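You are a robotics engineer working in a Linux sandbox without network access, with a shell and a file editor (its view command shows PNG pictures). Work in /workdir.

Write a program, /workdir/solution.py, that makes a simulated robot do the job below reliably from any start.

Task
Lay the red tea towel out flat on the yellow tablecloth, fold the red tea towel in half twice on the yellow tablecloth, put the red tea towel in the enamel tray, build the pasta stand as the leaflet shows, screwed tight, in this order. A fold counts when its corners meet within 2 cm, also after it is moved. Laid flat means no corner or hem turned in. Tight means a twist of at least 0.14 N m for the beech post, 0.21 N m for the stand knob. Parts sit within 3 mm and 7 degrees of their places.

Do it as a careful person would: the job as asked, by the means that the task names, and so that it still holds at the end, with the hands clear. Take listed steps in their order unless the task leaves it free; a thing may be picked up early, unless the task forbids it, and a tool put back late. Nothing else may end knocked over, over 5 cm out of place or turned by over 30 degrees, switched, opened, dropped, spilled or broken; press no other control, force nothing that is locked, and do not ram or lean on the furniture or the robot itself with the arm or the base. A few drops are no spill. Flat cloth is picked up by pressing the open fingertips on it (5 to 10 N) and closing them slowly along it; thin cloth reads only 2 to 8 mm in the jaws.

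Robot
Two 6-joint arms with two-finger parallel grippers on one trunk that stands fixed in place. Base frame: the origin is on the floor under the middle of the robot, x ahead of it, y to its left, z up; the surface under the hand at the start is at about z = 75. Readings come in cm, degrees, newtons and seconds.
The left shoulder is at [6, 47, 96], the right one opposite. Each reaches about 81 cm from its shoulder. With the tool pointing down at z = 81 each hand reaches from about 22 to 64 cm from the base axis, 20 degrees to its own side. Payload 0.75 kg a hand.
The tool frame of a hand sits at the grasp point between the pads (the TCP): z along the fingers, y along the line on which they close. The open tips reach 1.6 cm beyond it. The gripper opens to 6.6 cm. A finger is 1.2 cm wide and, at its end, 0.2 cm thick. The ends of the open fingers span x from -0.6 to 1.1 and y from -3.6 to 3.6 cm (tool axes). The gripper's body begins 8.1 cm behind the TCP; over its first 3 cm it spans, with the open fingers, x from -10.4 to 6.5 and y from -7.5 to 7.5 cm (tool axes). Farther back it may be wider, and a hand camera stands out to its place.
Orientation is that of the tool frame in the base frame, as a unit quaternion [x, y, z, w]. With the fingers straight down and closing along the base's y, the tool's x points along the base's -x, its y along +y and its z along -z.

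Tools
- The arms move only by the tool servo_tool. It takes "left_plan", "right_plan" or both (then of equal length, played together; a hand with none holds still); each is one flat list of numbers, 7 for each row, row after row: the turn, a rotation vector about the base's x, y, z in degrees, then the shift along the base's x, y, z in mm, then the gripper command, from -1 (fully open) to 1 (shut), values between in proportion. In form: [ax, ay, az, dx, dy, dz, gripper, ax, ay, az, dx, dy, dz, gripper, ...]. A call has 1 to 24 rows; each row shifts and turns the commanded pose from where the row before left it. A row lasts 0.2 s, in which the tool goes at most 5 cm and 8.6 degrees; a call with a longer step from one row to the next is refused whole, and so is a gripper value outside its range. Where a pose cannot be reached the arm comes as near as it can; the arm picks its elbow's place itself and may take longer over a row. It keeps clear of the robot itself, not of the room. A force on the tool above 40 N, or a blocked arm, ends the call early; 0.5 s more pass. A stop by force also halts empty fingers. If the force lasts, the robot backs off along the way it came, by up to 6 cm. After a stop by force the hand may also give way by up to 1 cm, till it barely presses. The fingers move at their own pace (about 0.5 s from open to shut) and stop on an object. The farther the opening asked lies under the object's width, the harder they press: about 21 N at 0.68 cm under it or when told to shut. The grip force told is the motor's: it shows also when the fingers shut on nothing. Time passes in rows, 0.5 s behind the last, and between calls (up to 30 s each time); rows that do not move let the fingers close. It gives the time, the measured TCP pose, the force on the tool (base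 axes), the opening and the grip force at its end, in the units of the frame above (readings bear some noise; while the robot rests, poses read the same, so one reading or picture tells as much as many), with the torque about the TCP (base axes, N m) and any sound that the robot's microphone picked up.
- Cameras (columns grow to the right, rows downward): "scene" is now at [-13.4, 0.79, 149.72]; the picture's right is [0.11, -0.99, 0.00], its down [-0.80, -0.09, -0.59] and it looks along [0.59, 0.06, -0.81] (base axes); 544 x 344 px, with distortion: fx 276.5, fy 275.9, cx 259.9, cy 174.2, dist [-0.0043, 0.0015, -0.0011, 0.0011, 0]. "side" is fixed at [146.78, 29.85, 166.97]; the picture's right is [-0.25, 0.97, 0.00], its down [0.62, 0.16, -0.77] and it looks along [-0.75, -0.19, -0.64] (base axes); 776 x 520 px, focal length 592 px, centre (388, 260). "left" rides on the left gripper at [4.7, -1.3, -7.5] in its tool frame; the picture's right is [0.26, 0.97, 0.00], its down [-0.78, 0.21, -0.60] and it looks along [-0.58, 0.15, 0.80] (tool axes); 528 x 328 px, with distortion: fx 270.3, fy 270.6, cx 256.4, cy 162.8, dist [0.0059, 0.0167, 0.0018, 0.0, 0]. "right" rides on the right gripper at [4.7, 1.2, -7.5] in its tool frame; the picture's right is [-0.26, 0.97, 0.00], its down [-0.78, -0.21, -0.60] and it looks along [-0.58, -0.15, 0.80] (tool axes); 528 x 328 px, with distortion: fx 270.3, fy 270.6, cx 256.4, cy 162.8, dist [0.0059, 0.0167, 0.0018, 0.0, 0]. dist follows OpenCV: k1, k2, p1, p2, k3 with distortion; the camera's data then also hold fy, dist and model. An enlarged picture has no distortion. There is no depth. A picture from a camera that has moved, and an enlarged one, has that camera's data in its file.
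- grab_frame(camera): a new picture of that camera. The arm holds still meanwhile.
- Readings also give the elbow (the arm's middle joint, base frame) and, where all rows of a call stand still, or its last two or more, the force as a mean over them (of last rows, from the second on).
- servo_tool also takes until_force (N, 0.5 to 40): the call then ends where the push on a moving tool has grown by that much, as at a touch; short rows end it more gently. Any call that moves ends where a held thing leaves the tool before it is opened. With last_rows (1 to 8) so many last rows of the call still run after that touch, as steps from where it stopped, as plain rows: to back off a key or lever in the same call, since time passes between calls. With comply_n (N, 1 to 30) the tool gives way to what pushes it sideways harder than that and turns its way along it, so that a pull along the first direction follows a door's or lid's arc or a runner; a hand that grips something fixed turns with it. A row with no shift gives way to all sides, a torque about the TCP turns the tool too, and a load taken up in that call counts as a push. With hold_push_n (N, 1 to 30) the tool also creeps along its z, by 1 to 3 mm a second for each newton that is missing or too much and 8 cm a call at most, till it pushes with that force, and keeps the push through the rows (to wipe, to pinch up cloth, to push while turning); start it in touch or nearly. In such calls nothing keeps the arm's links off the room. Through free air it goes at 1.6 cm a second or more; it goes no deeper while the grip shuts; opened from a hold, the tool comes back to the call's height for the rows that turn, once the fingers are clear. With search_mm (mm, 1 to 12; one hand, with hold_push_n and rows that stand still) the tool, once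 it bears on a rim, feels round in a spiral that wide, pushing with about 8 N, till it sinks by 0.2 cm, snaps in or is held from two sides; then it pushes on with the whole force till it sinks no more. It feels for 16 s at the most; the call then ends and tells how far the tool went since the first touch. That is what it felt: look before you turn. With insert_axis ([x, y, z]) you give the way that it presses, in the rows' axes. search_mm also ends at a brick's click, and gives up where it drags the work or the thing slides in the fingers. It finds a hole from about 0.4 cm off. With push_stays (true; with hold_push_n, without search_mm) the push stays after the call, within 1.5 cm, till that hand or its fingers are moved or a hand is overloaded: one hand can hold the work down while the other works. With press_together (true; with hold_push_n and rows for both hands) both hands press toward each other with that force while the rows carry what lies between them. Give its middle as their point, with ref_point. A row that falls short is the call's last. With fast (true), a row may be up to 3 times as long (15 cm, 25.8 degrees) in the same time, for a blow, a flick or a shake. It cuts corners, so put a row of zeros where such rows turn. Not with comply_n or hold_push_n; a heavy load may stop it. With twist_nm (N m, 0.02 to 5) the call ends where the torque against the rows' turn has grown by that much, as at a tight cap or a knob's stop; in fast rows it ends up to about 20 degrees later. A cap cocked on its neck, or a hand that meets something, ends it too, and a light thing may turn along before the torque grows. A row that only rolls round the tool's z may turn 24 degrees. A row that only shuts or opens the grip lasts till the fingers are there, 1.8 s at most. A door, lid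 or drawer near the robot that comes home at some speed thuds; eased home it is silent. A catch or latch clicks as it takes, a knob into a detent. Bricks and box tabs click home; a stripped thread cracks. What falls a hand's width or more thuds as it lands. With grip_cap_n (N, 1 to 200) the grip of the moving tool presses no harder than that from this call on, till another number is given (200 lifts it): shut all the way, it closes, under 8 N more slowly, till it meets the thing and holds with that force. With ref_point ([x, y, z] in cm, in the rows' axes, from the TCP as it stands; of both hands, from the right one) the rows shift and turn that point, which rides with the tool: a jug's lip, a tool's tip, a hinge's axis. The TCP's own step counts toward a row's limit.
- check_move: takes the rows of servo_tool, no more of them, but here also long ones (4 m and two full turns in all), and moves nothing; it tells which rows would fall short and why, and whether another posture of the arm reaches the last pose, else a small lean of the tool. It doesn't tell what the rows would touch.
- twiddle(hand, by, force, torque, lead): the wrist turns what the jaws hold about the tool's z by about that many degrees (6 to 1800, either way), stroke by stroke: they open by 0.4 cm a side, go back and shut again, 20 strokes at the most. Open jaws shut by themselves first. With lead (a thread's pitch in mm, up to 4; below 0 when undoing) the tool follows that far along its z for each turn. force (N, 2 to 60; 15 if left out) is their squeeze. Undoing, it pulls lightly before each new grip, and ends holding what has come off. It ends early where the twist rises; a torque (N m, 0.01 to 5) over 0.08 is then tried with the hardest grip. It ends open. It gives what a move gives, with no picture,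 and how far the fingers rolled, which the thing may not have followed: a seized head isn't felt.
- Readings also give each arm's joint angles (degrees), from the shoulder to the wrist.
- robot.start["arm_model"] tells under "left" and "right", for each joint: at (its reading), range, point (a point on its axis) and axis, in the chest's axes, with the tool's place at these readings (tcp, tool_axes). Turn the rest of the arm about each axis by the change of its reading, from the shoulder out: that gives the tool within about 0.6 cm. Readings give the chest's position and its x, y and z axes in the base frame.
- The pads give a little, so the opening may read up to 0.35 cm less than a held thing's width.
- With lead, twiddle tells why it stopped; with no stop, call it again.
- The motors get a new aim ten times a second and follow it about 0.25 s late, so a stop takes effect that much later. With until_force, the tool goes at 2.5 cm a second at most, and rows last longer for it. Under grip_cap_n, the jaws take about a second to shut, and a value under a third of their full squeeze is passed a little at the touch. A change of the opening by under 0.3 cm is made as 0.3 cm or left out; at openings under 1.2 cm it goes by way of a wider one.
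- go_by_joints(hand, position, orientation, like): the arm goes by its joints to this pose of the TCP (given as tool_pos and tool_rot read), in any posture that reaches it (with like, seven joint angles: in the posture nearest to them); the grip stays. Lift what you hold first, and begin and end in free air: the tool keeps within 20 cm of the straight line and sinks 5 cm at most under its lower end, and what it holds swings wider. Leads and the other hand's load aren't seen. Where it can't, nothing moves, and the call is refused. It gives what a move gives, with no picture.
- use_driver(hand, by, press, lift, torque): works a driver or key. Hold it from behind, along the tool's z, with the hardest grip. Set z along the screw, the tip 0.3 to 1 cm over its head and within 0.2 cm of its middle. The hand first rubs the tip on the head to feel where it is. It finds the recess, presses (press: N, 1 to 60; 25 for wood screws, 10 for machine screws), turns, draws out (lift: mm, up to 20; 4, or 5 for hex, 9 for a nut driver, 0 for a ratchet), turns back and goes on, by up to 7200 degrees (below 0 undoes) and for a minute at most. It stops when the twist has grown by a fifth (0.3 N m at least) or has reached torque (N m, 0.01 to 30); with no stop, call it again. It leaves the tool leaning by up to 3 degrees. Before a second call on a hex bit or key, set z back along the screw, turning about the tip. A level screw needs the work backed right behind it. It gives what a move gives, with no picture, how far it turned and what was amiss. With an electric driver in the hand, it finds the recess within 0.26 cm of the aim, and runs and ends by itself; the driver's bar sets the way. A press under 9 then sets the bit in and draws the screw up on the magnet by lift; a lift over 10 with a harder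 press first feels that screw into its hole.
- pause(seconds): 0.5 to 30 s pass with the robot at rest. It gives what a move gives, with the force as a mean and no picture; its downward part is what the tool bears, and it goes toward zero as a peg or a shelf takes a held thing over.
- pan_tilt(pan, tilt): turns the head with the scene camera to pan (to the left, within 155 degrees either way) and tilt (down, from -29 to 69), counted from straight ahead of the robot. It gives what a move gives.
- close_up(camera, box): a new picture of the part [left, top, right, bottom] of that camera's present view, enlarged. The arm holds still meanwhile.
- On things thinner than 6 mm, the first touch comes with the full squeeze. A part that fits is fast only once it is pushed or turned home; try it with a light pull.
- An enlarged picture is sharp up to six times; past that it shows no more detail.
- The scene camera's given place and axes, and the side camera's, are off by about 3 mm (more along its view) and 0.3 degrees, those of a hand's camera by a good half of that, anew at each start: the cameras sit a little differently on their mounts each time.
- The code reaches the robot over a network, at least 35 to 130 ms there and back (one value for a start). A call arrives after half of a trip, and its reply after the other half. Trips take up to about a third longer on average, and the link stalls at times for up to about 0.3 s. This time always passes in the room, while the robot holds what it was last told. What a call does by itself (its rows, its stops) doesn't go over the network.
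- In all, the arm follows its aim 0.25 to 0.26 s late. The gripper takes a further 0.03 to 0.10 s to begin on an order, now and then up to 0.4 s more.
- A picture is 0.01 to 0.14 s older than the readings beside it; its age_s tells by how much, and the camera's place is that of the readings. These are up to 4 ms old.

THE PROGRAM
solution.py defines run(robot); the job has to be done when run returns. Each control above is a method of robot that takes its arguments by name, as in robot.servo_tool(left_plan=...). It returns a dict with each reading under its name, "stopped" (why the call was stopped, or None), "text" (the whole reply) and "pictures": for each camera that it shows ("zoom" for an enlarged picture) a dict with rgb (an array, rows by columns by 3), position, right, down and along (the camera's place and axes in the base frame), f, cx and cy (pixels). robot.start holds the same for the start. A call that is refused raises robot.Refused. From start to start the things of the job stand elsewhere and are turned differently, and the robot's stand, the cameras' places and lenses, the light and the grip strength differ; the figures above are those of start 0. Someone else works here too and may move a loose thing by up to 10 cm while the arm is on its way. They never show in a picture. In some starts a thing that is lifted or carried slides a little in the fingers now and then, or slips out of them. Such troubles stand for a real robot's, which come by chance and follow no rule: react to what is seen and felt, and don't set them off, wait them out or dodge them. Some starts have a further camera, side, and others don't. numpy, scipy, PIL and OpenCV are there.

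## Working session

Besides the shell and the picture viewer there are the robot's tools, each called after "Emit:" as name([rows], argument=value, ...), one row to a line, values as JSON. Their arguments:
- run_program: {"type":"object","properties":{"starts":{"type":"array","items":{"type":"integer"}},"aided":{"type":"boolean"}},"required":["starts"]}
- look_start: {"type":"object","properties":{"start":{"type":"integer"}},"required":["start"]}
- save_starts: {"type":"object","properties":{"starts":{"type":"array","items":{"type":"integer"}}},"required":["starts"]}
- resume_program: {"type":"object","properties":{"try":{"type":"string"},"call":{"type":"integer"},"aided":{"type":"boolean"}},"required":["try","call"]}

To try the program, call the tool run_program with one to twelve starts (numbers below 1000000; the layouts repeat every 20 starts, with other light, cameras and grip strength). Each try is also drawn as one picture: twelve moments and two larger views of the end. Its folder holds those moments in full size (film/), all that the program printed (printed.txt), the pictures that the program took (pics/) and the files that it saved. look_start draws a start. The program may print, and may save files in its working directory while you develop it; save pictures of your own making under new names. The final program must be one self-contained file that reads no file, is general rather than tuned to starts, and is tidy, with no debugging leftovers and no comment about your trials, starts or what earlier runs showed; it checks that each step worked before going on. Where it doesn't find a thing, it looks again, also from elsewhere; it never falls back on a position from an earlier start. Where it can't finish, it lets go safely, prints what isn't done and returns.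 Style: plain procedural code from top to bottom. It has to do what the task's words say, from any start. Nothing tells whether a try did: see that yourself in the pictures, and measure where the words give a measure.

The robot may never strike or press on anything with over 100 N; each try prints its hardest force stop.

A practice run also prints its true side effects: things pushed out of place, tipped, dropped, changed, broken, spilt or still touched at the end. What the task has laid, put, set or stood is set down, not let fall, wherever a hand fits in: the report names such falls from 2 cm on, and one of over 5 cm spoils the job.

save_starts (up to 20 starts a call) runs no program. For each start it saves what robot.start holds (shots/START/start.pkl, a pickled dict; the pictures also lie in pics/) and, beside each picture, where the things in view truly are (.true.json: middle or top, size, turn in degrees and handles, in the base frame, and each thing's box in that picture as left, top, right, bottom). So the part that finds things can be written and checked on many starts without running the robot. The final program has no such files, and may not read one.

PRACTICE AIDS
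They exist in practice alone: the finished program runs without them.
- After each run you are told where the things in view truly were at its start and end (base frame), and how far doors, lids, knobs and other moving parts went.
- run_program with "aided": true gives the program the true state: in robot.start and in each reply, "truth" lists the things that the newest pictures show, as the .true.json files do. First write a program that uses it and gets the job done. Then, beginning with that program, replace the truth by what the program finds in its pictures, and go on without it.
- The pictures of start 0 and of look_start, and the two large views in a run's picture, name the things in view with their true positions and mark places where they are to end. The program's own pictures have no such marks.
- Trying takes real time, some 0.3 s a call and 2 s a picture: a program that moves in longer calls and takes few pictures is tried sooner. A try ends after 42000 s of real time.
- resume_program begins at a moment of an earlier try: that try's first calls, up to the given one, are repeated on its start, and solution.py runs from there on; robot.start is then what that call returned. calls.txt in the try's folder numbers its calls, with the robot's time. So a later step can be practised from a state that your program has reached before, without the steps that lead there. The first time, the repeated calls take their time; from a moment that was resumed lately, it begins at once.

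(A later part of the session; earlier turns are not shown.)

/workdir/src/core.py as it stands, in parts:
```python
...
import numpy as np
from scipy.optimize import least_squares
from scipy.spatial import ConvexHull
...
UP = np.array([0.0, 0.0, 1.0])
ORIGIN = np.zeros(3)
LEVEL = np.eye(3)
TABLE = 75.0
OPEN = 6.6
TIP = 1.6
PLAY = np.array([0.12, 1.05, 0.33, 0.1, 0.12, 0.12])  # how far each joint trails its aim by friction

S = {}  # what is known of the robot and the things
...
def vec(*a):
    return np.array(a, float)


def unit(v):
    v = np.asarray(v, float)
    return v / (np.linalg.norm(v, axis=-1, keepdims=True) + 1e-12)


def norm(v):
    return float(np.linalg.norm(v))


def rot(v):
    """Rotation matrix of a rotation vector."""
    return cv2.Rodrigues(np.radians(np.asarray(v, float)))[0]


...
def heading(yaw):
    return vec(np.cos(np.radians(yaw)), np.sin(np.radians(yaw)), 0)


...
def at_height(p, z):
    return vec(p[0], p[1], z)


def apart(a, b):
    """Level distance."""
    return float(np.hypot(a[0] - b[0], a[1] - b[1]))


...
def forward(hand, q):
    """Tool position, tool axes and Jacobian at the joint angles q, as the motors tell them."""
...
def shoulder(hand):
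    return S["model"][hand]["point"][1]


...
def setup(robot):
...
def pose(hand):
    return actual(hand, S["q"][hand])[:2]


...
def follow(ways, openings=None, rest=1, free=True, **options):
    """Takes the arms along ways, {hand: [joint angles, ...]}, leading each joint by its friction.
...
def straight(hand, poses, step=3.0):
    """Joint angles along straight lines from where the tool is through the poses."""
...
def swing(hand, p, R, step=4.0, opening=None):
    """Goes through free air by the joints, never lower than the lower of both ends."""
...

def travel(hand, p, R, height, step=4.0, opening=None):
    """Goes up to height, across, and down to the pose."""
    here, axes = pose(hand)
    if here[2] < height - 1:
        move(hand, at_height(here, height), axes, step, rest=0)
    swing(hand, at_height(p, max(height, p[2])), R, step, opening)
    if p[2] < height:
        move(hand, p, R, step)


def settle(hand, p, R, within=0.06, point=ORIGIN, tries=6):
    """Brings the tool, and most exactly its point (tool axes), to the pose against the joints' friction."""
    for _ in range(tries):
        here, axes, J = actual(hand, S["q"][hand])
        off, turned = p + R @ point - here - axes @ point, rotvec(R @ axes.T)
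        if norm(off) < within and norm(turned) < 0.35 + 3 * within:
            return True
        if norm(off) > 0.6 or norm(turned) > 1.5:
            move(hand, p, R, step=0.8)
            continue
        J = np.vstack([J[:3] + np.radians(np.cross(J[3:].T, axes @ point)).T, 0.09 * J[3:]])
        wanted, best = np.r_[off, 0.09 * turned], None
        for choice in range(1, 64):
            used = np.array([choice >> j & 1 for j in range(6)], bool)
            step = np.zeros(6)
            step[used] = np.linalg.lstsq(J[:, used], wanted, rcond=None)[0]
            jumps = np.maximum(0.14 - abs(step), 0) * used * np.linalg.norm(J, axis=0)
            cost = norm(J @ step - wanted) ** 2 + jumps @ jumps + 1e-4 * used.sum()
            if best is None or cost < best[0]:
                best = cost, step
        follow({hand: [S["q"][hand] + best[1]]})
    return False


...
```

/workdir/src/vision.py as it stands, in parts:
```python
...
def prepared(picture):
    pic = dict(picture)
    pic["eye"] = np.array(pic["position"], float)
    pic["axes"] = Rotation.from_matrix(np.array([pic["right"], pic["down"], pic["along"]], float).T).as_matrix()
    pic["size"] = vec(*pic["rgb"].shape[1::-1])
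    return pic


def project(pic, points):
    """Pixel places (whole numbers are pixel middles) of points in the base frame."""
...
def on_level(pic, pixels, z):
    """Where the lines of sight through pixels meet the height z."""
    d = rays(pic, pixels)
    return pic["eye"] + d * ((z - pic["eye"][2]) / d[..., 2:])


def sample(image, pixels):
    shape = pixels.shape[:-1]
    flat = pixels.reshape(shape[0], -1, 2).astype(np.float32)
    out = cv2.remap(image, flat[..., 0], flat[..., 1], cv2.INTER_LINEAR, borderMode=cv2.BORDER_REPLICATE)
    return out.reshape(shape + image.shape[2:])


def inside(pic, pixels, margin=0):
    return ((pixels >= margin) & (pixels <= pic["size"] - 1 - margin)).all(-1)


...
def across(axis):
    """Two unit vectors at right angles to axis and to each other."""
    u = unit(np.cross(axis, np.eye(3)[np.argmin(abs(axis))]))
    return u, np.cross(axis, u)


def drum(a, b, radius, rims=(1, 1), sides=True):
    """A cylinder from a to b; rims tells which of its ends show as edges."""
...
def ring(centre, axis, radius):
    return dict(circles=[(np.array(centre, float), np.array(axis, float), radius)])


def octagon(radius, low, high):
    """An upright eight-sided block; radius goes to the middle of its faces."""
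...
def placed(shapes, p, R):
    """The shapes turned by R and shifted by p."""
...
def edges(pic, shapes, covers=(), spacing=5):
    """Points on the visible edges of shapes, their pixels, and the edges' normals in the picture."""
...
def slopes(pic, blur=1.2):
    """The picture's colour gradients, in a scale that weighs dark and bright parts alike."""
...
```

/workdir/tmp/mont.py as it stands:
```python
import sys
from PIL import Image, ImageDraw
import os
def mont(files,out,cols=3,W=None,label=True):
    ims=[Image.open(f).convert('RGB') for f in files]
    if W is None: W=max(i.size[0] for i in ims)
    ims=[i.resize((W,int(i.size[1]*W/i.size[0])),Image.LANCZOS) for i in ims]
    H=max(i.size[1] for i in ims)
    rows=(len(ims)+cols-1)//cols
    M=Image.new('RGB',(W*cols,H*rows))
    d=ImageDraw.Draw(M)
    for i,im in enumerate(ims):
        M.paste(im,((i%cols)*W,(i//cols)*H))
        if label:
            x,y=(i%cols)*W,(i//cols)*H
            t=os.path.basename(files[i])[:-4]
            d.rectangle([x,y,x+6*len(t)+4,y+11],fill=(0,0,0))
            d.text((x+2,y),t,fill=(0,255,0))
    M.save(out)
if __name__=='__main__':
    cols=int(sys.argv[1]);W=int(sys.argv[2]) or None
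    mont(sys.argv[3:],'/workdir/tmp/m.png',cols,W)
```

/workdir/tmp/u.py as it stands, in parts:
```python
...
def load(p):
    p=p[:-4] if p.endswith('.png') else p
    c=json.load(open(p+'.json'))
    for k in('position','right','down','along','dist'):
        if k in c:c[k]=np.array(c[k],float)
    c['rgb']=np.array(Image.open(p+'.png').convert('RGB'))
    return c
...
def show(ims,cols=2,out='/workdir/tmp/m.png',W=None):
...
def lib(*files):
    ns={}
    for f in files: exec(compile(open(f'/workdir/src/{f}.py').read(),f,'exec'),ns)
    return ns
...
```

```bash
cd /workdir && ls runs runs/009_start2 runs/009_start2/pics && python3 tmp/mont.py 2 800 start0/pics/000_scene.png start0/pics/000_side.png start0/pics/000_left.png start0/pics/000_right.png; cat shots/0/pics/000_scene.true.json | head -c 5000
```

```text
runs:
002_start0
003_start0
004_start0
004_start4
005_start0
006_start3
007_start3
008_start0
009_start2
009_start3
009_start6
009_start7
009_start9

runs/009_start2:
calls.txt
film
film.png
pics
printed.txt
solution.py

runs/009_start2/pics:
000_left.json
000_left.png
000_right.json
000_right.png
000_scene.json
000_scene.png
000_side.json
000_side.png
006_scene.json
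006_scene.png
007_zoom.json
007_zoom.png
008_zoom.json
008_zoom.png
009_zoom.json
009_zoom.png
010_zoom.json
010_zoom.png
011_zoom.json
011_zoom.png
012_zoom.json
012_zoom.png
014_right.json
014_right.png
017_right.json
017_right.png
019_right.json
019_right.png
022_right.json
022_right.png
026_right.json
026_right.png
030_right.json
030_right.png
{"time_s": 0.0, "things": [{"name": "red tea towel", "centre": [46.5, 27.4, 76.0], "corners": [[64.1, 20.2, 75.1], [61.5, 36.3, 75.1], [29.7, 35.8, 77.9], [28.4, 21.3, 75.1]], "top_z": 78.5, "own_corners": [[29.7, 34.5, 75.1], [28.4, 21.3, 75.1], [63.8, 21.8, 75.1], [61.5, 36.3, 75.1]], "lies_open": 0.51, "box": [162, 118, 231, 202]}, {"name": "yellow tablecloth", "top": [58.6, 16.1, 75.0], "size": [119.0, 72.0], "yaw": -90.0}, {"name": "towel tray", "top": [39.6, 48.6, 75.4], "size": [18.9, 24.4], "yaw": -75.0}, {"name": "marble foot", "centre": [50.1, 3.1, 77.6], "size": [13.0, 13.0, 3.4], "yaw": -90.0, "tilt": 0, "foot_top_z": [75.9, 79.3], "box": [254, 135, 291, 167]}, {"name": "walnut hub", "centre": [34.6, 5.1, 77.0], "size": [5.9, 5.9, 2.2], "yaw": -90.0, "tilt": 0, "foot_top_z": [75.9, 78.1], "box": [252, 177, 272, 197]}, {"name": "brass washer", "centre": [49.1, -12.9, 76.9], "size": [2.6, 2.6, 0.4], "yaw": -90.0, "tilt": 0, "foot_top_z": [76.7, 77.1], "box": [315, 153, 323, 160]}, {"name": "drying rod", "centre": [36.1, -2.4, 77.1], "size": [1.0, 1.0, 14.5], "yaw": -90.0, "tilt": 90, "foot_top_z": [76.5, 77.6], "box": [283, 166, 289, 205]}, {"name": "drying rod", "centre": [36.1, -6.2, 77.1], "size": [1.0, 1.0, 14.5], "yaw": -90.0, "tilt": 90, "foot_top_z": [76.5, 77.6], "box": [296, 167, 300, 206]}, {"name": "drying rod", "centre": [36.1, -10.0, 77.1], "size": [1.0, 1.0, 14.5], "yaw": -90.0, "tilt": 90, "foot_top_z":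 [76.5, 77.6], "box": [309, 167, 312, 207]}, {"name": "drying rod", "centre": [36.1, -13.8, 77.1], "size": [1.0, 1.0, 14.5], "yaw": -90.0, "tilt": 90, "foot_top_z": [76.5, 77.6], "box": [321, 169, 325, 209]}, {"name": "drying rod", "centre": [36.1, -17.6, 77.1], "size": [1.0, 1.0, 14.5], "yaw": -90.0, "tilt": 90, "foot_top_z": [76.5, 77.6], "box": [332, 170, 338, 209]}, {"name": "drying rod", "centre": [36.1, -21.4, 77.1], "size": [1.0, 1.0, 14.5], "yaw": -90.0, "tilt": 90, "foot_top_z": [76.5, 77.6], "box": [344, 171, 351, 211]}, {"name": "drying rod", "centre": [36.1, -25.2, 77.1], "size": [1.0, 1.0, 14.5], "yaw": -90.0, "tilt": 90, "foot_top_z": [76.5, 77.6], "box": [356, 172, 364, 212]}, {"name": "drying rod", "centre": [36.1, -29.0, 77.1], "size": [1.0, 1.0, 14.5], "yaw": -90.0, "tilt": 90, "foot_top_z": [76.5, 77.6], "box": [368, 172, 377, 214]}, {"name": "beech post", "centre": [55.6, -17.8, 77.7], "size": [2.2, 2.2, 23.7], "yaw": 0.0, "tilt": 90, "foot_top_z": [76.6, 78.8], "box": [299, 136, 367, 147]}, {"name": "stand knob", "centre": [49.1, -20.9, 77.4], "size": [3.0, 3.0, 3.1], "yaw": -90.0, "tilt": 0, "foot_top_z": [75.9, 79.0], "box": [338, 151, 348, 162]}]}
```

View /workdir/tmp/m.png

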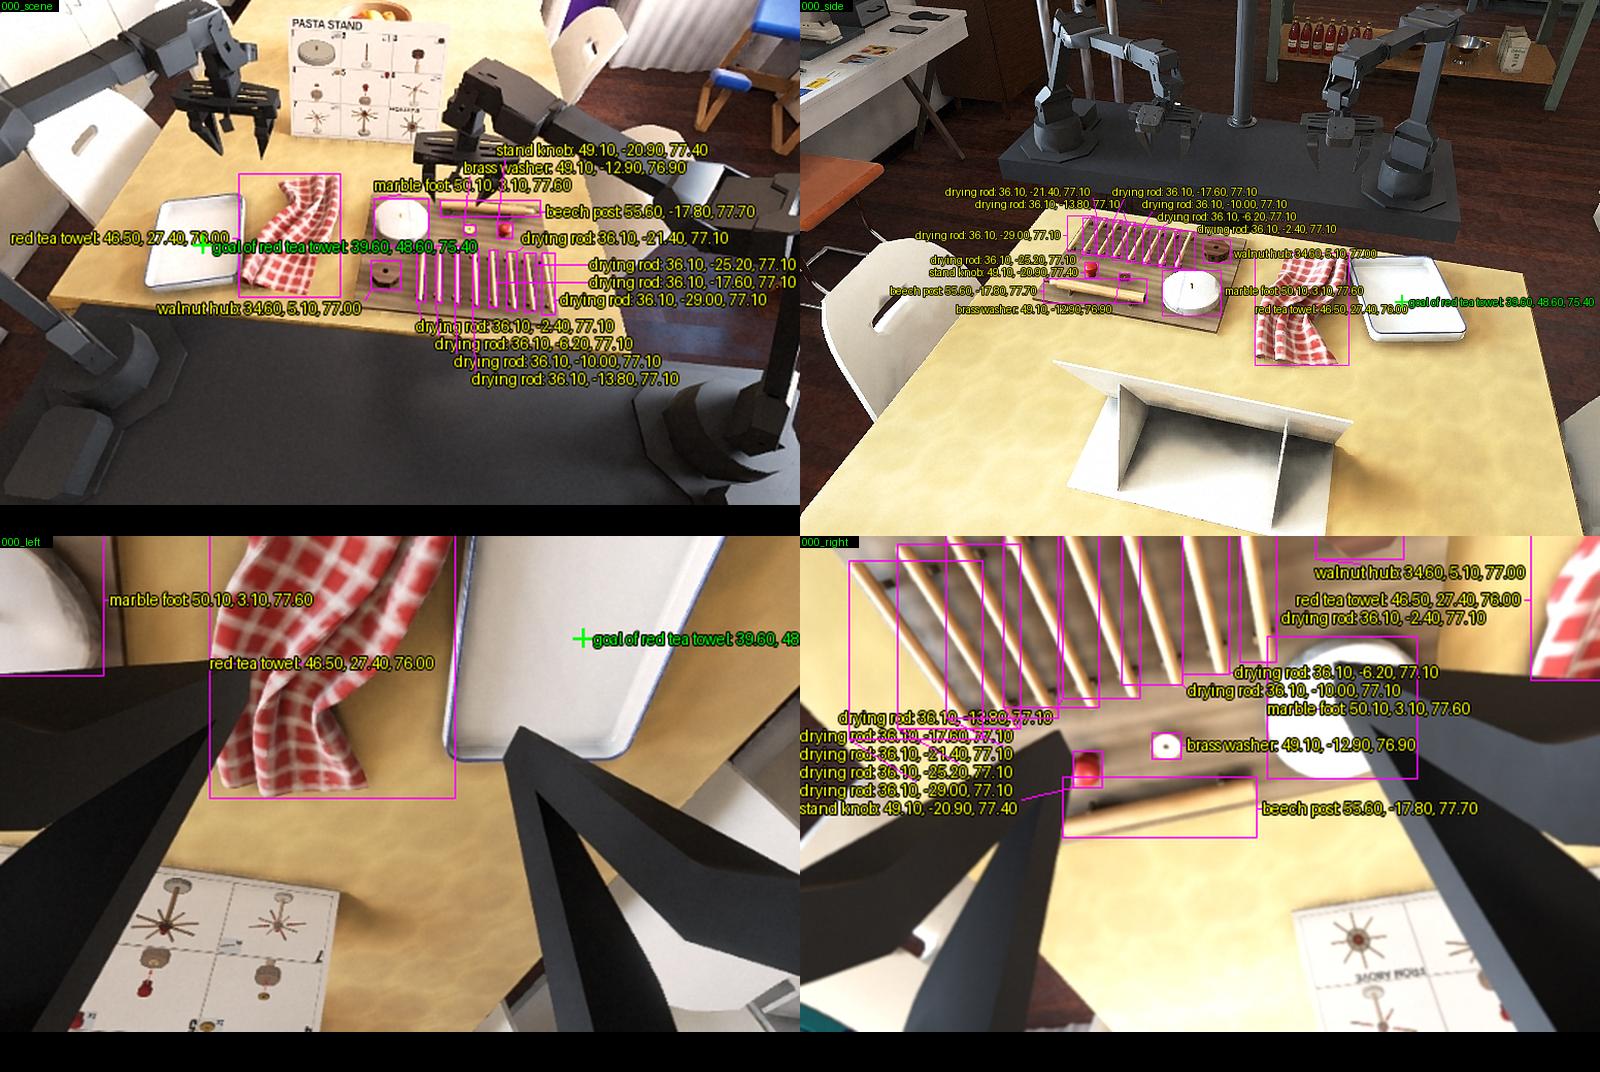

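```bash
cd /workdir && cat > tmp/t5.py <<'E'
import sys;sys.path.insert(0,'tmp')
from u import *
ns=lib('core','vision');globals().update(ns)
np.set_printoptions(precision=2,suppress=True,linewidth=200)
class Rb: pass
r=Rb();r.start=pickle.load(open('shots/0/start.pkl','rb'))
setup(r)
print(S['model']['left']['range'].T)
for q2 in (0,5,11,15,18,22,26,30,40):
    p,R,J=forward('left',vec(0,30,q2,0,70,0));print(q2,norm(p-20*R[:,2]-shoulder('left')))
E
python3 tmp/t5.py; cat runs/009_start2/calls.txt | cut -c1-150 | head -50
```

```text
[[-175. -104.    2. -175. -105. -175.]
 [ 175.   70.  178.  175.  126.  175.]]
0 60.27418623410706
5 60.47645480481465
11 60.56721490521309
15 60.53549935334823
18 60.46331148245703
22 60.302620131444186
26 60.06846674480082
30 59.761136689520406
40 58.67533983638985
1 3.2 s servo_tool
2 4.4 s servo_tool
3 8.3 s servo_tool
4 9.4 s pan_tilt
5 9.5 s grab_frame
6 9.6 s close_up
7 9.7 s close_up
8 9.8 s close_up
9 9.9 s close_up
10 10.1 s close_up
11 10.2 s close_up
12 14.2 s servo_tool
13 14.3 s grab_frame
14 18.0 s servo_tool
15 18.1 s grab_frame
16 20.6 s servo_tool
17 20.7 s grab_frame
18 25.8 s servo_tool
19 25.9 s grab_frame
20 31.4 s servo_tool
21 32.3 s servo_tool
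22 32.4 s grab_frame
23 37.9 s servo_tool
24 38.9 s servo_tool
25 39.0 s grab_frame
```

```bash
cd /workdir && python3 - <<'E'
s=open('src/core.py').read()
old=s[s.index('def travel('):s.index('def settle(')]
new='''def drawn_in(hand, p, R):
    """The point p, drawn level toward the shoulder as far as it takes to reach it."""
    arm = p - 20 * R[:, 2] - shoulder(hand)
    room = np.sqrt(REACH ** 2 - arm[2] ** 2)
    return p - at_height(arm, 0) * max(0, 1 - room / apart(arm, ORIGIN))


def rise(hand, height, step=4.0, **options):
    here, R = pose(hand)
    if here[2] < height - 0.5:
        levels = np.linspace(here[2], height, int((height - here[2]) / step) + 2)[1:]
        follow({hand: straight(hand, [(drawn_in(hand, at_height(here, z), R), R) for z in levels], step + 1)}, **options)


def travel(hand, p, R, height, step=4.0, opening=None):
    """Goes up to height, across, and down to the pose."""
    rise(hand, height, step, rest=0)
    levels = np.linspace(max(height, p[2]), p[2], int(max(height - p[2], 0) / step) + 2)
    swing(hand, drawn_in(hand, at_height(p, levels[0]), R), R, step, opening)
    if norm(pose(hand)[0] - p) > 0.8:
        follow({hand: straight(hand, [(drawn_in(hand, at_height(p, z), R), R) for z in levels[1:-1]] + [(p, R)], step + 1)})


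'''
s=s.replace(old,new).replace('TIP = 1.6\n','TIP = 1.6\nREACH = 59.5  # from the shoulder to the wrist\n')
open('src/core.py','w').write(s)
E
cat src/core.py src/vision.py src/exp2.py > solution.py
```

```text
(no output)
```

Emit:
run_program(starts=[2], aided=true)

```text
start 2: the program ran to its end; ended at 109 s after 71 calls; force stops 0; side effects: none; picture: runs/010_start2/film.png
truly, at the start (base frame, cm): red tea towel middle [39.4, 23.3, 76.2], its own corners [[22.1, 29.7, 75.1], [22.0, 16.5, 75.1], [56.8, 18.7, 75.1], [54.0, 33.0, 75.1]], 48% lying open; yellow tablecloth top [58.6, 16.1, 75.0], turned -90.0 degrees; towel tray top [41.1, 51.1, 75.4], turned -90.0 degrees; marble foot middle [50.1, 3.1, 77.6], turned -90.0 degrees; walnut hub middle [34.6, 5.1, 77.0], turned -90.0 degrees; brass washer middle [49.1, -12.9, 76.9], turned -90.0 degrees; drying rod middle [36.1, -2.4, 77.1], turned -90.0 degrees; drying rod middle [36.1, -6.2, 77.1], turned -90.0 degrees; drying rod middle [36.1, -10.0, 77.1], turned -90.0 degrees; drying rod middle [36.1, -13.8, 77.1], turned -90.0 degrees; drying rod middle [36.1, -17.6, 77.1], turned -90.0 degrees; drying rod middle [36.1, -21.4, 77.1], turned -90.0 degrees; drying rod middle [36.1, -25.2, 77.1], turned -90.0 degrees; drying rod middle [36.1, -29.0, 77.1], turned -90.0 degrees; beech post middle [55.6, -17.8, 77.7], turned 0.0 degrees; stand knob middle [49.1, -20.9, 77.4], turned -90.0 degrees
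truly, at the end (base frame, cm): red tea towel middle [39.4, 23.3, 76.2], its own corners [[22.1, 29.7, 75.1], [22.0, 16.5, 75.1], [56.8, 18.7, 75.1], [54.0, 33.0, 75.1]], 48% lying open; yellow tablecloth top [58.6, 16.1, 75.0], turned -90.0 degrees; towel tray top [41.1, 51.1, 75.4], turned -90.0 degrees; marble foot middle [50.1, 3.1, 77.6], turned -90.0 degrees; walnut hub middle [34.6, 5.1, 77.0], turned -90.0 degrees; brass washer middle [49.1, -12.9, 76.9], turned -90.0 degrees; drying rod middle [36.1, -2.4, 77.1], turned -90.0 degrees; drying rod middle [36.1, -6.2, 77.1], turned -90.0 degrees; drying rod middle [36.1, -10.0, 77.1], turned -90.0 degrees; drying rod middle [36.1, -13.8, 77.1], turned -90.0 degrees; drying rod middle [36.1, -17.6, 77.1], turned -90.0 degrees; drying rod middle [36.1, -21.4, 77.1], turned -90.0 degrees; drying rod middle [36.1, -25.2, 77.1], turned -90.0 degrees; drying rod middle [36.1, -29.0, 77.1], turned -90.0 degrees; beech post middle [55.6, -17.8, 77.7], turned 0.0 degrees; stand knob middle [49.1, -20.9, 77.4], turned -90.0 degrees
no right 25 [36.796808   -4.86141091 98.05058504]
no left -125 [48.02041293  3.67160422 93.0290145 ]
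no left 10 [42.01290304 -4.48698839 91.69562342]
```

```bash
cd /workdir && cat tmp/t2.py tmp/t3.py && cat > tmp/t6.py <<'E'
import sys;sys.path.insert(0,'tmp')
from u import *
np.set_printoptions(precision=2,suppress=True,linewidth=200)
L=pickle.load(open('runs/010_start2/log.pkl','rb'))
print(L['ok'])
for h,p,a,b in L['log']: print(h,p['q'],a,b)
print(L['S']['mount'])
show([p['rgb'] for p in L['tiles']+L['close']]+[l[1]['rgb'] for l in L['log']],4,W=450)
E
python3 tmp/t6.py
```

```text
from t1 import *
import sys
HUB=[octagon(2.8,-1.1,1.1),ring((0,0,1.1),UP,.62)]
scene=placed(FOOT,vec(50.1,3.1,75.9),I)+placed(HUB,vec(34.6,5.1,77),I)+placed(WASH,vec(49.1,-12.9,76.9),I)+placed(KNOB,vec(49.1,-20.9,75.9),I)+placed(POST,vec(55.6,-17.8+11.85,77.7),rot((90,0,0)))
for k in range(8): scene+=placed(ROD,vec(36.1,-2.4-3.8*k,77.1),I)
for s in(0,4):
    log,m=pickle.load(open(f'runs/004_start{s}/log.pkl','rb'))
    med={h:np.max([l['pic']['rgb'].max(-1) for l in log if l['hand']==h],0) for h in HANDS}
    ims=[];out=[]
    for l in log:
        pic=prepared(l['pic'])
        dark=np.median([q['pic']['rgb'][...,0] for q in log if q['hand']==l['hand']],0)<62
        pic['blind']=cv2.dilate(cv2.morphologyEx(dark.astype(np.uint8),cv2.MORPH_OPEN,np.ones((5,5))),np.ones((9,9)))
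        tp,tR=l['pose'];c=tp;sc=placed(scene,-c,I)
        best=None
        for rz in(-3,0,3):
            q=dict(pic)
            p,R,sh=fit([pic],sc,c,rot(rz*pic['axes'][:,2]),(.7,.7,.7,4,4,4),.8)
            if best is None or sh>best[2]:best=p,R,sh
        p,R,sh=fit([pic],sc,*best[:2],(2,2,2,6,6,6),.2)
        # apparent = R(true-c)+p  => true tcp = R.T(tp-p)+c
        dp=R.T@(tp-p)+c-tp;dR=rotvec(R.T)
        out.append((l['hand'],l['q'],dp,dR,sh,np.sign(l['q']-l['q0']),l['pose']))
        print(s,l['hand'][0],l['q'].round(0),dp,dR,round(sh,2))
        ims.append(overlay(ns,pic,placed(sc,p,R)))
    pickle.dump((out,m),open(f'tmp/err{s}.pkl','wb'))
show(ims[:3]+ims[-3:],3)
import sys;sys.path.insert(0,'tmp')
from u import *
ns=lib('core','vision');globals().update(ns)
np.set_printoptions(precision=2,suppress=True,linewidth=200)
for s in(0,4):
    out,m=pickle.load(open(f'tmp/err{s}.pkl','rb'));S['model']=m
    for h in HANDS:
        D=[o for o in out if o[0]==h and o[4]>.62]
        for mode in('off','off+cam','off+cam+base','off+cam+sag','off+cam+sag+back','off+cam+sag+base'):
            def f(x):
                r=[]
                for _,q,dp,dR,sh,sg,(tp,tR) in D:
                    p0,R0,J=forward(h,q)
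                    dq=x[:6].copy()
                    if 'sag' in mode:
                        w=p0-20*R0[:,2]
                        dq[1]+=x[18]*np.hypot(*(w-m[h]['point'][1])[:2])/40; dq[2]+=x[19]*np.cos(np.radians(q[1]+q[2]-90)); dq[4]+=x[20]*(-J[2,4]/.35)
                    if 'back' in mode: dq+=x[21:27]*sg
                    p,R,_=forward(h,q+dq)
                    if 'cam' in mode: p=p+R@x[6:9];R=R@rot(x[9:12])
                    if 'base' in mode: B=rot(x[15:18]);c=m[h]['point'][0];p=B@(p-c)+c+x[12:15];R=B@R
                    r+=list(p-p0-dp)+list(.3*(rotvec(R@R0.T)-dR))
                return np.r_[r,x[:6]*.01,x[6:12]*.1,x[12:]*.02]
            sol=least_squares(f,np.zeros(27),loss='soft_l1',f_scale=.1)
            r=sol.fun[:6*len(D)].reshape(-1,6)
            x=sol.x
            print(s,h[0],len(D),mode.ljust(18),'res mm',(1.48*np.median(abs(r[:,:3]),0)*10).round(1),'deg',(1.48*np.median(abs(r[:,3:]),0)/.3).round(2),x[:6],*([x[6:12]] if mode=='off+cam' else []),*([x[12:18]] if 'base' in mode else []),*([x[18:21]] if 'sag' in mode else []),*([x[21:]] if 'back' in mode else []))
[(0.95, 0.03, 2.4), (0.37, 0.06, 3.4), (0.17, 0.1, 6.2), (0.13, 0.04, 5.2), (0.58, 0.03, 4.2), (0.36, 0.2, 6.5)]
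right [49.34 32.43 72.47 -0.4  76.3  49.15] [-0.23 -0.39 -0.97] [-1.19  0.44  0.21]
right [ 41.2   28.81  77.75   1.65  75.37 -54.08] [ 0.11  0.22 -0.6 ] [ 0.01  2.5  -0.22]
right [ 55.7    2.16 121.92  -9.45  26.57  12.85] [-0.03 -0.2   0.58] [-1.02 -1.03 -0.3 ]
right [ 52.14  24.12  91.48 -13.24  65.93  92.53] [-0.11  0.14  0.42] [-2.46 -0.69 -0.  ]
right [ 34.69  35.6   69.35  -0.02  78.54 -94.52] [ 0.1   0.18 -0.42] [-1.91  2.9  -0.86]
right [33.86 45.67 42.1  12.01 93.3  94.1 ] [ 0.24  0.15 -1.65] [-1.11  1.68  0.53]
left [55.3  54.85 31.27 -0.15 95.03  4.92] [-0.21  0.37 -1.13] [ 1.01  0.56 -0.32]
left [ 37.96  -2.45 118.71  33.34  43.32 -62.13] [ 0.13 -0.13  0.96] [-1.51  0.87  0.24]
left [ 66.65  13.78 107.08 -25.18  35.54  43.65] [ 0.06  0.34 -0.2 ] [ 1.84 -0.88 -0.17]
left [ 13.18  14.74  97.13  38.44  72.59 -99.54] [-0.1  -0.37 -0.  ] [-0.91  2.61 -0.08]
{'left': {'told': (array([ 4.61, -1.11, -7.5 ]), array([[ 0.26, -0.78, -0.58],
       [ 0.97,  0.21,  0.15],
       [-0.  , -0.6 ,  0.8 ]])), 'eye': array([ 4.54, -1.28, -7.37]), 'axes': array([[ 0.26, -0.78, -0.58],
       [ 0.97,  0.21,  0.15],
       [-0.  , -0.6 ,  0.8 ]]), 'tries': [array([ 4.54, -1.28, -7.36]), array([ 4.54, -1.28, -7.37]), array([ 4.54, -1.28, -7.37]), array([ 4.54, -1.29, -7.38])]}, 'right': {'told': (array([ 4.61,  1.29, -7.65]), array([[-0.26, -0.78, -0.58],
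       [ 0.97, -0.2 , -0.15],
       [ 0.  , -0.6 ,  0.8 ]])), 'eye': array([ 4.59,  1.35, -7.51]), 'axes': array([[-0.26, -0.78, -0.58],
       [ 0.97, -0.2 , -0.15],
       [ 0.  , -0.6 ,  0.8 ]]), 'tries': [array([ 4.59,  1.35, -7.5 ]), array([ 4.58,  1.35, -7.53]), array([ 4.59,  1.35, -7.51]), array([ 4.59,  1.35, -7.51]), array([ 4.58,  1.35, -7.53]), array([ 4.59,  1.35, -7.52])]}}
```

View /workdir/tmp/m.png

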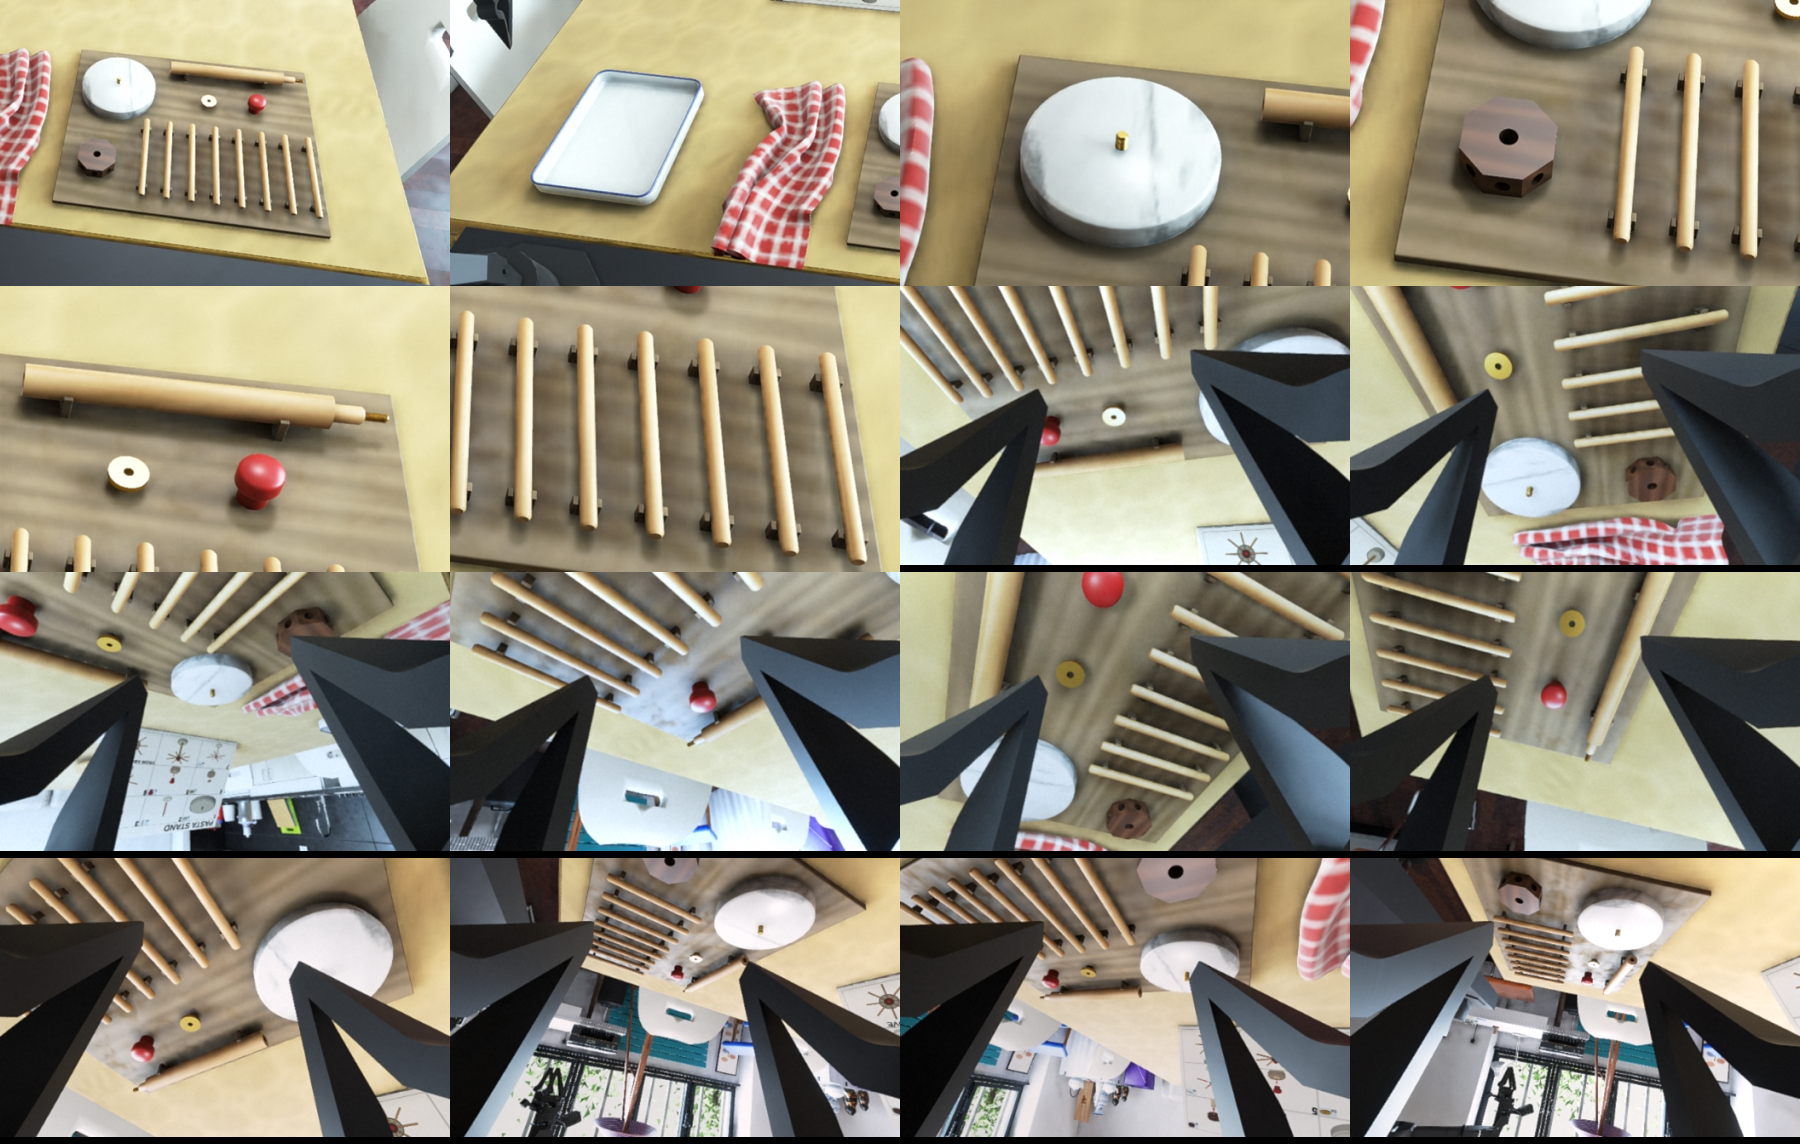

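```bash
cd /workdir && cat > src/parts.py <<'E'


# ---------------------------------------------------------------- the parts of the stand

def stack(*pieces):
    """Cylinders on the z axis, each as (from, to, radius, rims)."""
    return [drum(low * UP, high * UP, radius, rims) for low, high, radius, rims in pieces]


# Each part has its own z along its axis, and its origin at its lower end (a rod: in its middle).
SHAPES = dict(
    foot=stack((0.05, 1.9, 6.5, (1, 1)), (2.0, 3.35, 0.4, (1, 0))),
    hub=[octagon(2.78, 0, 2.2), ring(2.2 * UP, UP, 0.64)] + [ring(2.78 * heading(45 * k) + 1.1 * UP, heading(45 * k), 0.53) for k in range(8)],
    washer=stack((0, 0.4, 1.3, (1, 1))) + [ring(0.4 * UP, UP, 0.35)],
    knob=stack((0, 1.3, 0.95, (1, 0)), (1.7, 2.55, 1.48, (1, 1))),
    post=stack((0, 19.85, 1.1, (1, 1)), (19.85, 22.0, 0.6, (0, 1)), (22.0, 23.65, 0.3, (0, 1))),
    rod=stack((-7.1, 7.1, 0.5, (1, 1))))
LYING = ("post", "rod")
SPOTS = dict(  # points on each part whose colour tells it from other things
    foot=[4 * heading(45 * k) + 2 * UP for k in range(8)], hub=[1.7 * heading(45 * k) + 2.2 * UP for k in range(8)],
    washer=[0.85 * heading(45 * k) + 0.4 * UP for k in range(8)], knob=[0.9 * heading(45 * k) + 2.3 * UP for k in range(8)],
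    post=[z * UP for z in range(2, 18, 2)], rod=[z * UP for z in np.linspace(-6, 6, 8)])
USUAL = dict(foot=0.9, hub=0.9, washer=1.7, knob=0.9, post=2.7, rod=2.1)  # height of the origin over the table as the kit is laid out


def lying(yaw):
    """The axes of a part that lies level and points toward yaw."""
    return rot(yaw * UP) @ rot((0, 90, 0))


def extent(kind, p, R):
    """Points that span the part."""
    return np.array([c + r * side * a for s in placed(SHAPES[kind], p, R) for c, n, r in s["circles"] for a in across(n) for side in (-1, 1)])


def top_view(pic, z, cell, area):
    """The picture laid on the level z: its rows run along x and its columns along y. Also the places and which of them it shows."""
    x, y = np.meshgrid(np.arange(*area[0], cell), np.arange(*area[1], cell), indexing="ij")
    points = np.dstack([x, y, np.full_like(x, z)])
    pixels = project(pic, points)
    return sample(pic["rgb"], pixels), points, inside(pic, pixels, 1)


def seen_area(pic, z):
    corners = on_level(pic, np.array([(0, 0), (1, 0), (0, 1), (1, 1)]) * pic["size"], z)
    return [(max(corners[:, k].min(), low), min(corners[:, k].max(), high)) for k, (low, high) in enumerate(((15, 80), (-50, 78)))]


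def candidates(pic, kind, count):
    """The poses of a part whose outlines fit the picture's edges best."""
    z, cell = TABLE + USUAL[kind], 0.14
    level = z + SPOTS[kind][0][2] * (kind not in LYING)
    rgb, points, shown = top_view(pic, level, cell, seen_area(pic, level))
    gx, gy = slopes(dict(rgb=rgb), 1.3)
    field = ((gy + 1j * gx) ** 2).sum(-1) * shown
    field /= abs(field) + 0.04
    middle = at_height(points[shown].mean(0), z)
    poses = dict(post=[lying(a) for a in range(0, 360, 3)], rod=[lying(a) for a in range(0, 180, 3)],
                 hub=[rot(a * UP) for a in (0, 15, 30)]).get(kind, [LEVEL])
    size = [cv2.getOptimalDFTSize(n + 180) for n in field.shape]
    spectrum, best, which = fft.fft2(field.astype(np.complex64), size), np.zeros(field.shape), np.zeros(field.shape, int)
    for k, R in enumerate(poses):
        _, pixels, normals = edges(dict(pic, covers=()), placed(SHAPES[kind], middle, R), spacing=1.5)
        at = on_level(pic, pixels, level)
        along = unit(on_level(pic, pixels + normals[:, ::-1] * (0.1, -0.1), level) - at)
        pattern = np.zeros(size, np.complex64)
        np.add.at(pattern, tuple(np.round((at - middle)[:, :2] / cell).astype(int).T), -(along[:, 0] + 1j * along[:, 1]) ** 2 / len(at))
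        score = fft.ifft2(spectrum * fft.fft2(pattern).conj()).real[:field.shape[0], :field.shape[1]]
        which[score > best] = k
        best = np.maximum(best, score)
    found = []
    rows, columns = np.nonzero((best == cv2.dilate(best, np.ones((9, 9)))) & (best > 0.15))
    for k in np.argsort(-best[rows, columns])[:400]:
        p, R = at_height(points[rows[k], columns[k]], z), poses[which[rows[k], columns[k]]]
        if len(found) < count and right_colour(pic, kind, p, R) and not any(overlap(kind, (p, R), f) for f in found):
            found.append((p, R, best[rows[k], columns[k]]))
    return found


def overlap(kind, a, b):
    gap = a[0] - b[0]
    if kind in LYING:
        return abs(gap @ a[1][:, 2]) < 12 and norm(np.cross(gap, a[1][:, 2])) < 1.6 or norm(gap) < 2
    return norm(gap) < 2


def colour(pic, kind, p, R):
    """Of the points on a part: brightness, and green and blue as shares of red."""
    pixels = project(pic, p + np.array(SPOTS[kind]) @ R.T)
    r, g, b = sample(pic["rgb"], pixels[:, None])[:, 0].T + 5.0
    return r, g / r, b / r


def right_colour(pic, kind, p, R):
    return True
E
sed -i 's/^from scipy.optimize import least_squares/from scipy import fft\nfrom scipy.optimize import least_squares/' src/core.py
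cat > tmp/t7.py <<'E'
import sys,time;sys.path.insert(0,'tmp')
from u import *
ns=lib('core','vision','parts');globals().update(ns)
np.set_printoptions(precision=2,suppress=True,linewidth=200)
def truth(s):
    dy=-5 if s==6 else 0
    T=dict(foot=[vec(50.1,3.1,75.9)],hub=[vec(34.6,5.1,75.9)],washer=[vec(49.1,-12.9,76.7)],knob=[vec(49.1,-20.9,75.9)],post=[vec(55.6,-5.95,77.7)],rod=[vec(36.1,-2.4-3.8*k,77.1) for k in range(8)])
    return {k:[p+vec(0,dy,0) for p in v] for k,v in T.items()}
if __name__=='__main__':
  for s in (2,3,6,7,9):
    T=truth(s)
    for kind in SHAPES:
        t=time.time();out=[]
        for n in('007','008'):
            pic=prepared(load(f'runs/009_start{s}/pics/{n}_zoom'))
            for p,R,sc in candidates(pic,kind,10 if kind=='rod' else 3):
                out.append((sc,min(norm(p-q) for q in T[kind])<1.6,p,[np.median(c) for c in colour(pic,kind,p,R)]))
        out.sort(key=lambda o:-o[0])
        good=[o for o in out if o[1]];bad=[o for o in out if not o[1]]
        print(s,kind,len(good),'good',np.array([o[0] for o in good[-1:]]),np.array(good[-1][3]) if good else '','bad',*[f'{o[0]:.2f}{o[2][:2].round()}{np.array(o[3])}' for o in bad[:2]],round(time.time()-t,1))
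E
python3 tmp/t7.py
```

```text
2 foot 1 good [0.78] [252.5    1.02   1.02] bad 0.38[ 34. -23.][133.     0.91   0.74] 0.38[ 32. -23.][137.5    0.92   0.77] 0.4
2 hub 1 good [0.51] [157.5    0.9    0.86] bad 0.35[ 38. -27.][140.     0.9    0.73] 0.35[52. 27.][225.5    0.87   0.75] 0.4
2 washer 1 good [0.92] [260.     1.     0.95] bad 0.70[24. 22.][199.5    0.47   0.46] 0.68[40. 17.][208.5    0.5    0.49] 0.3
2 knob 1 good [0.74] [225.5    0.44   0.45] bad 0.63[ 48. -12.][260.     1.     0.95] 0.53[ 47. -20.][111.     0.48   0.32] 0.3
2 post 1 good [0.71] [211.5    0.86   0.62] bad 0.66[53. -5.][63.5   0.91  0.74] 0.65[ 56. -29.][244.5    0.94   0.77] 6.6
2 rod 8 good [0.81] [173.5    0.95   0.82] bad 0.82[37. 41.][247.5    1.04   1.04] 0.76[28. 52.][124.5    1.02   0.93] 2.9
3 foot 1 good [0.76] [228.     0.98   0.95] bad 0.38[ 32. -24.][124.     0.83   0.61] 0.37[ 34. -24.][128.5    0.83   0.6 ] 0.3
3 hub 1 good [0.48] [142.     0.81   0.68] bad 0.36[47. 26.][203.     0.49   0.41] 0.35[49. 29.][185.5    0.72   0.44] 0.4
3 washer 1 good [0.93] [233.     0.97   0.88] bad 0.70[31. 29.][189.5    0.45   0.39] 0.69[36. 28.][203.5    0.48   0.4 ] 0.3
3 knob 1 good [0.73] [199.5    0.4    0.37] bad 0.66[ 47. -12.][232.5    0.97   0.88] 0.56[33. 28.][200.     0.52   0.46] 0.3
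3 post 1 good [0.7] [199.5    0.82   0.53] bad 0.64[ 56. -30.][219.     0.9    0.69] 0.64[53. -5.][57.5   0.8   0.57] 6.0
3 rod 8 good [0.8] [207.     0.83   0.57] bad 0.81[43. 42.][228.5    0.98   0.95] 0.77[28. 53.][112.5    0.88   0.67] 2.9
6 foot 1 good [0.83] [260.     0.99   0.92] bad 0.40[ 32. -29.][147.     0.81   0.57] 0.37[ 34. -29.][150.5    0.81   0.58] 0.3
6 hub 1 good [0.53] [193.5    0.77   0.63] bad 0.39[45. 22.][191.5    0.41   0.34] 0.37[33. 21.][241.5    0.48   0.41] 0.4
6 washer 1 good [0.91] [260.     1.     0.81] bad 0.71[ 51. -26.][245.     0.34   0.28] 0.71[32. 16.][242.     0.46   0.36] 0.3
6 knob 1 good [0.69] [246.     0.39   0.33] bad 0.64[ 48. -18.][260.     0.99   0.82] 0.49[ 42. -17.][202.5    0.79   0.58] 0.3
6 post 1 good [0.74] [227.     0.75   0.46] bad 0.63[ 54. -10.][73.    0.73  0.49] 0.63[ 57. -35.][260.     0.88   0.64] 5.7
6 rod 8 good [0.81] [260.     0.93   0.73] bad 0.81[37. 33.][242.5    0.94   0.87] 0.76[ 57. -18.][257.     0.83   0.56] 3.1Traceback (most recent call last):
  File "/workdir/tmp/t7.py", line 15, in <module>
    pic=prepared(load(f'runs/009_start{s}/pics/{n}_zoom'))
                 ~~~~^^^^^^^^^^^^^^^^^^^^^^^^^^^^^^^^^^^^
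  File "/workdir/tmp/u.py", line 5, in load
    c=json.load(open(p+'.json'))
                ~~~~^^^^^^^^^^^
FileNotFoundError: [Errno 2] No such file or directory: 'runs/009_start7/pics/007_zoom.json'
```

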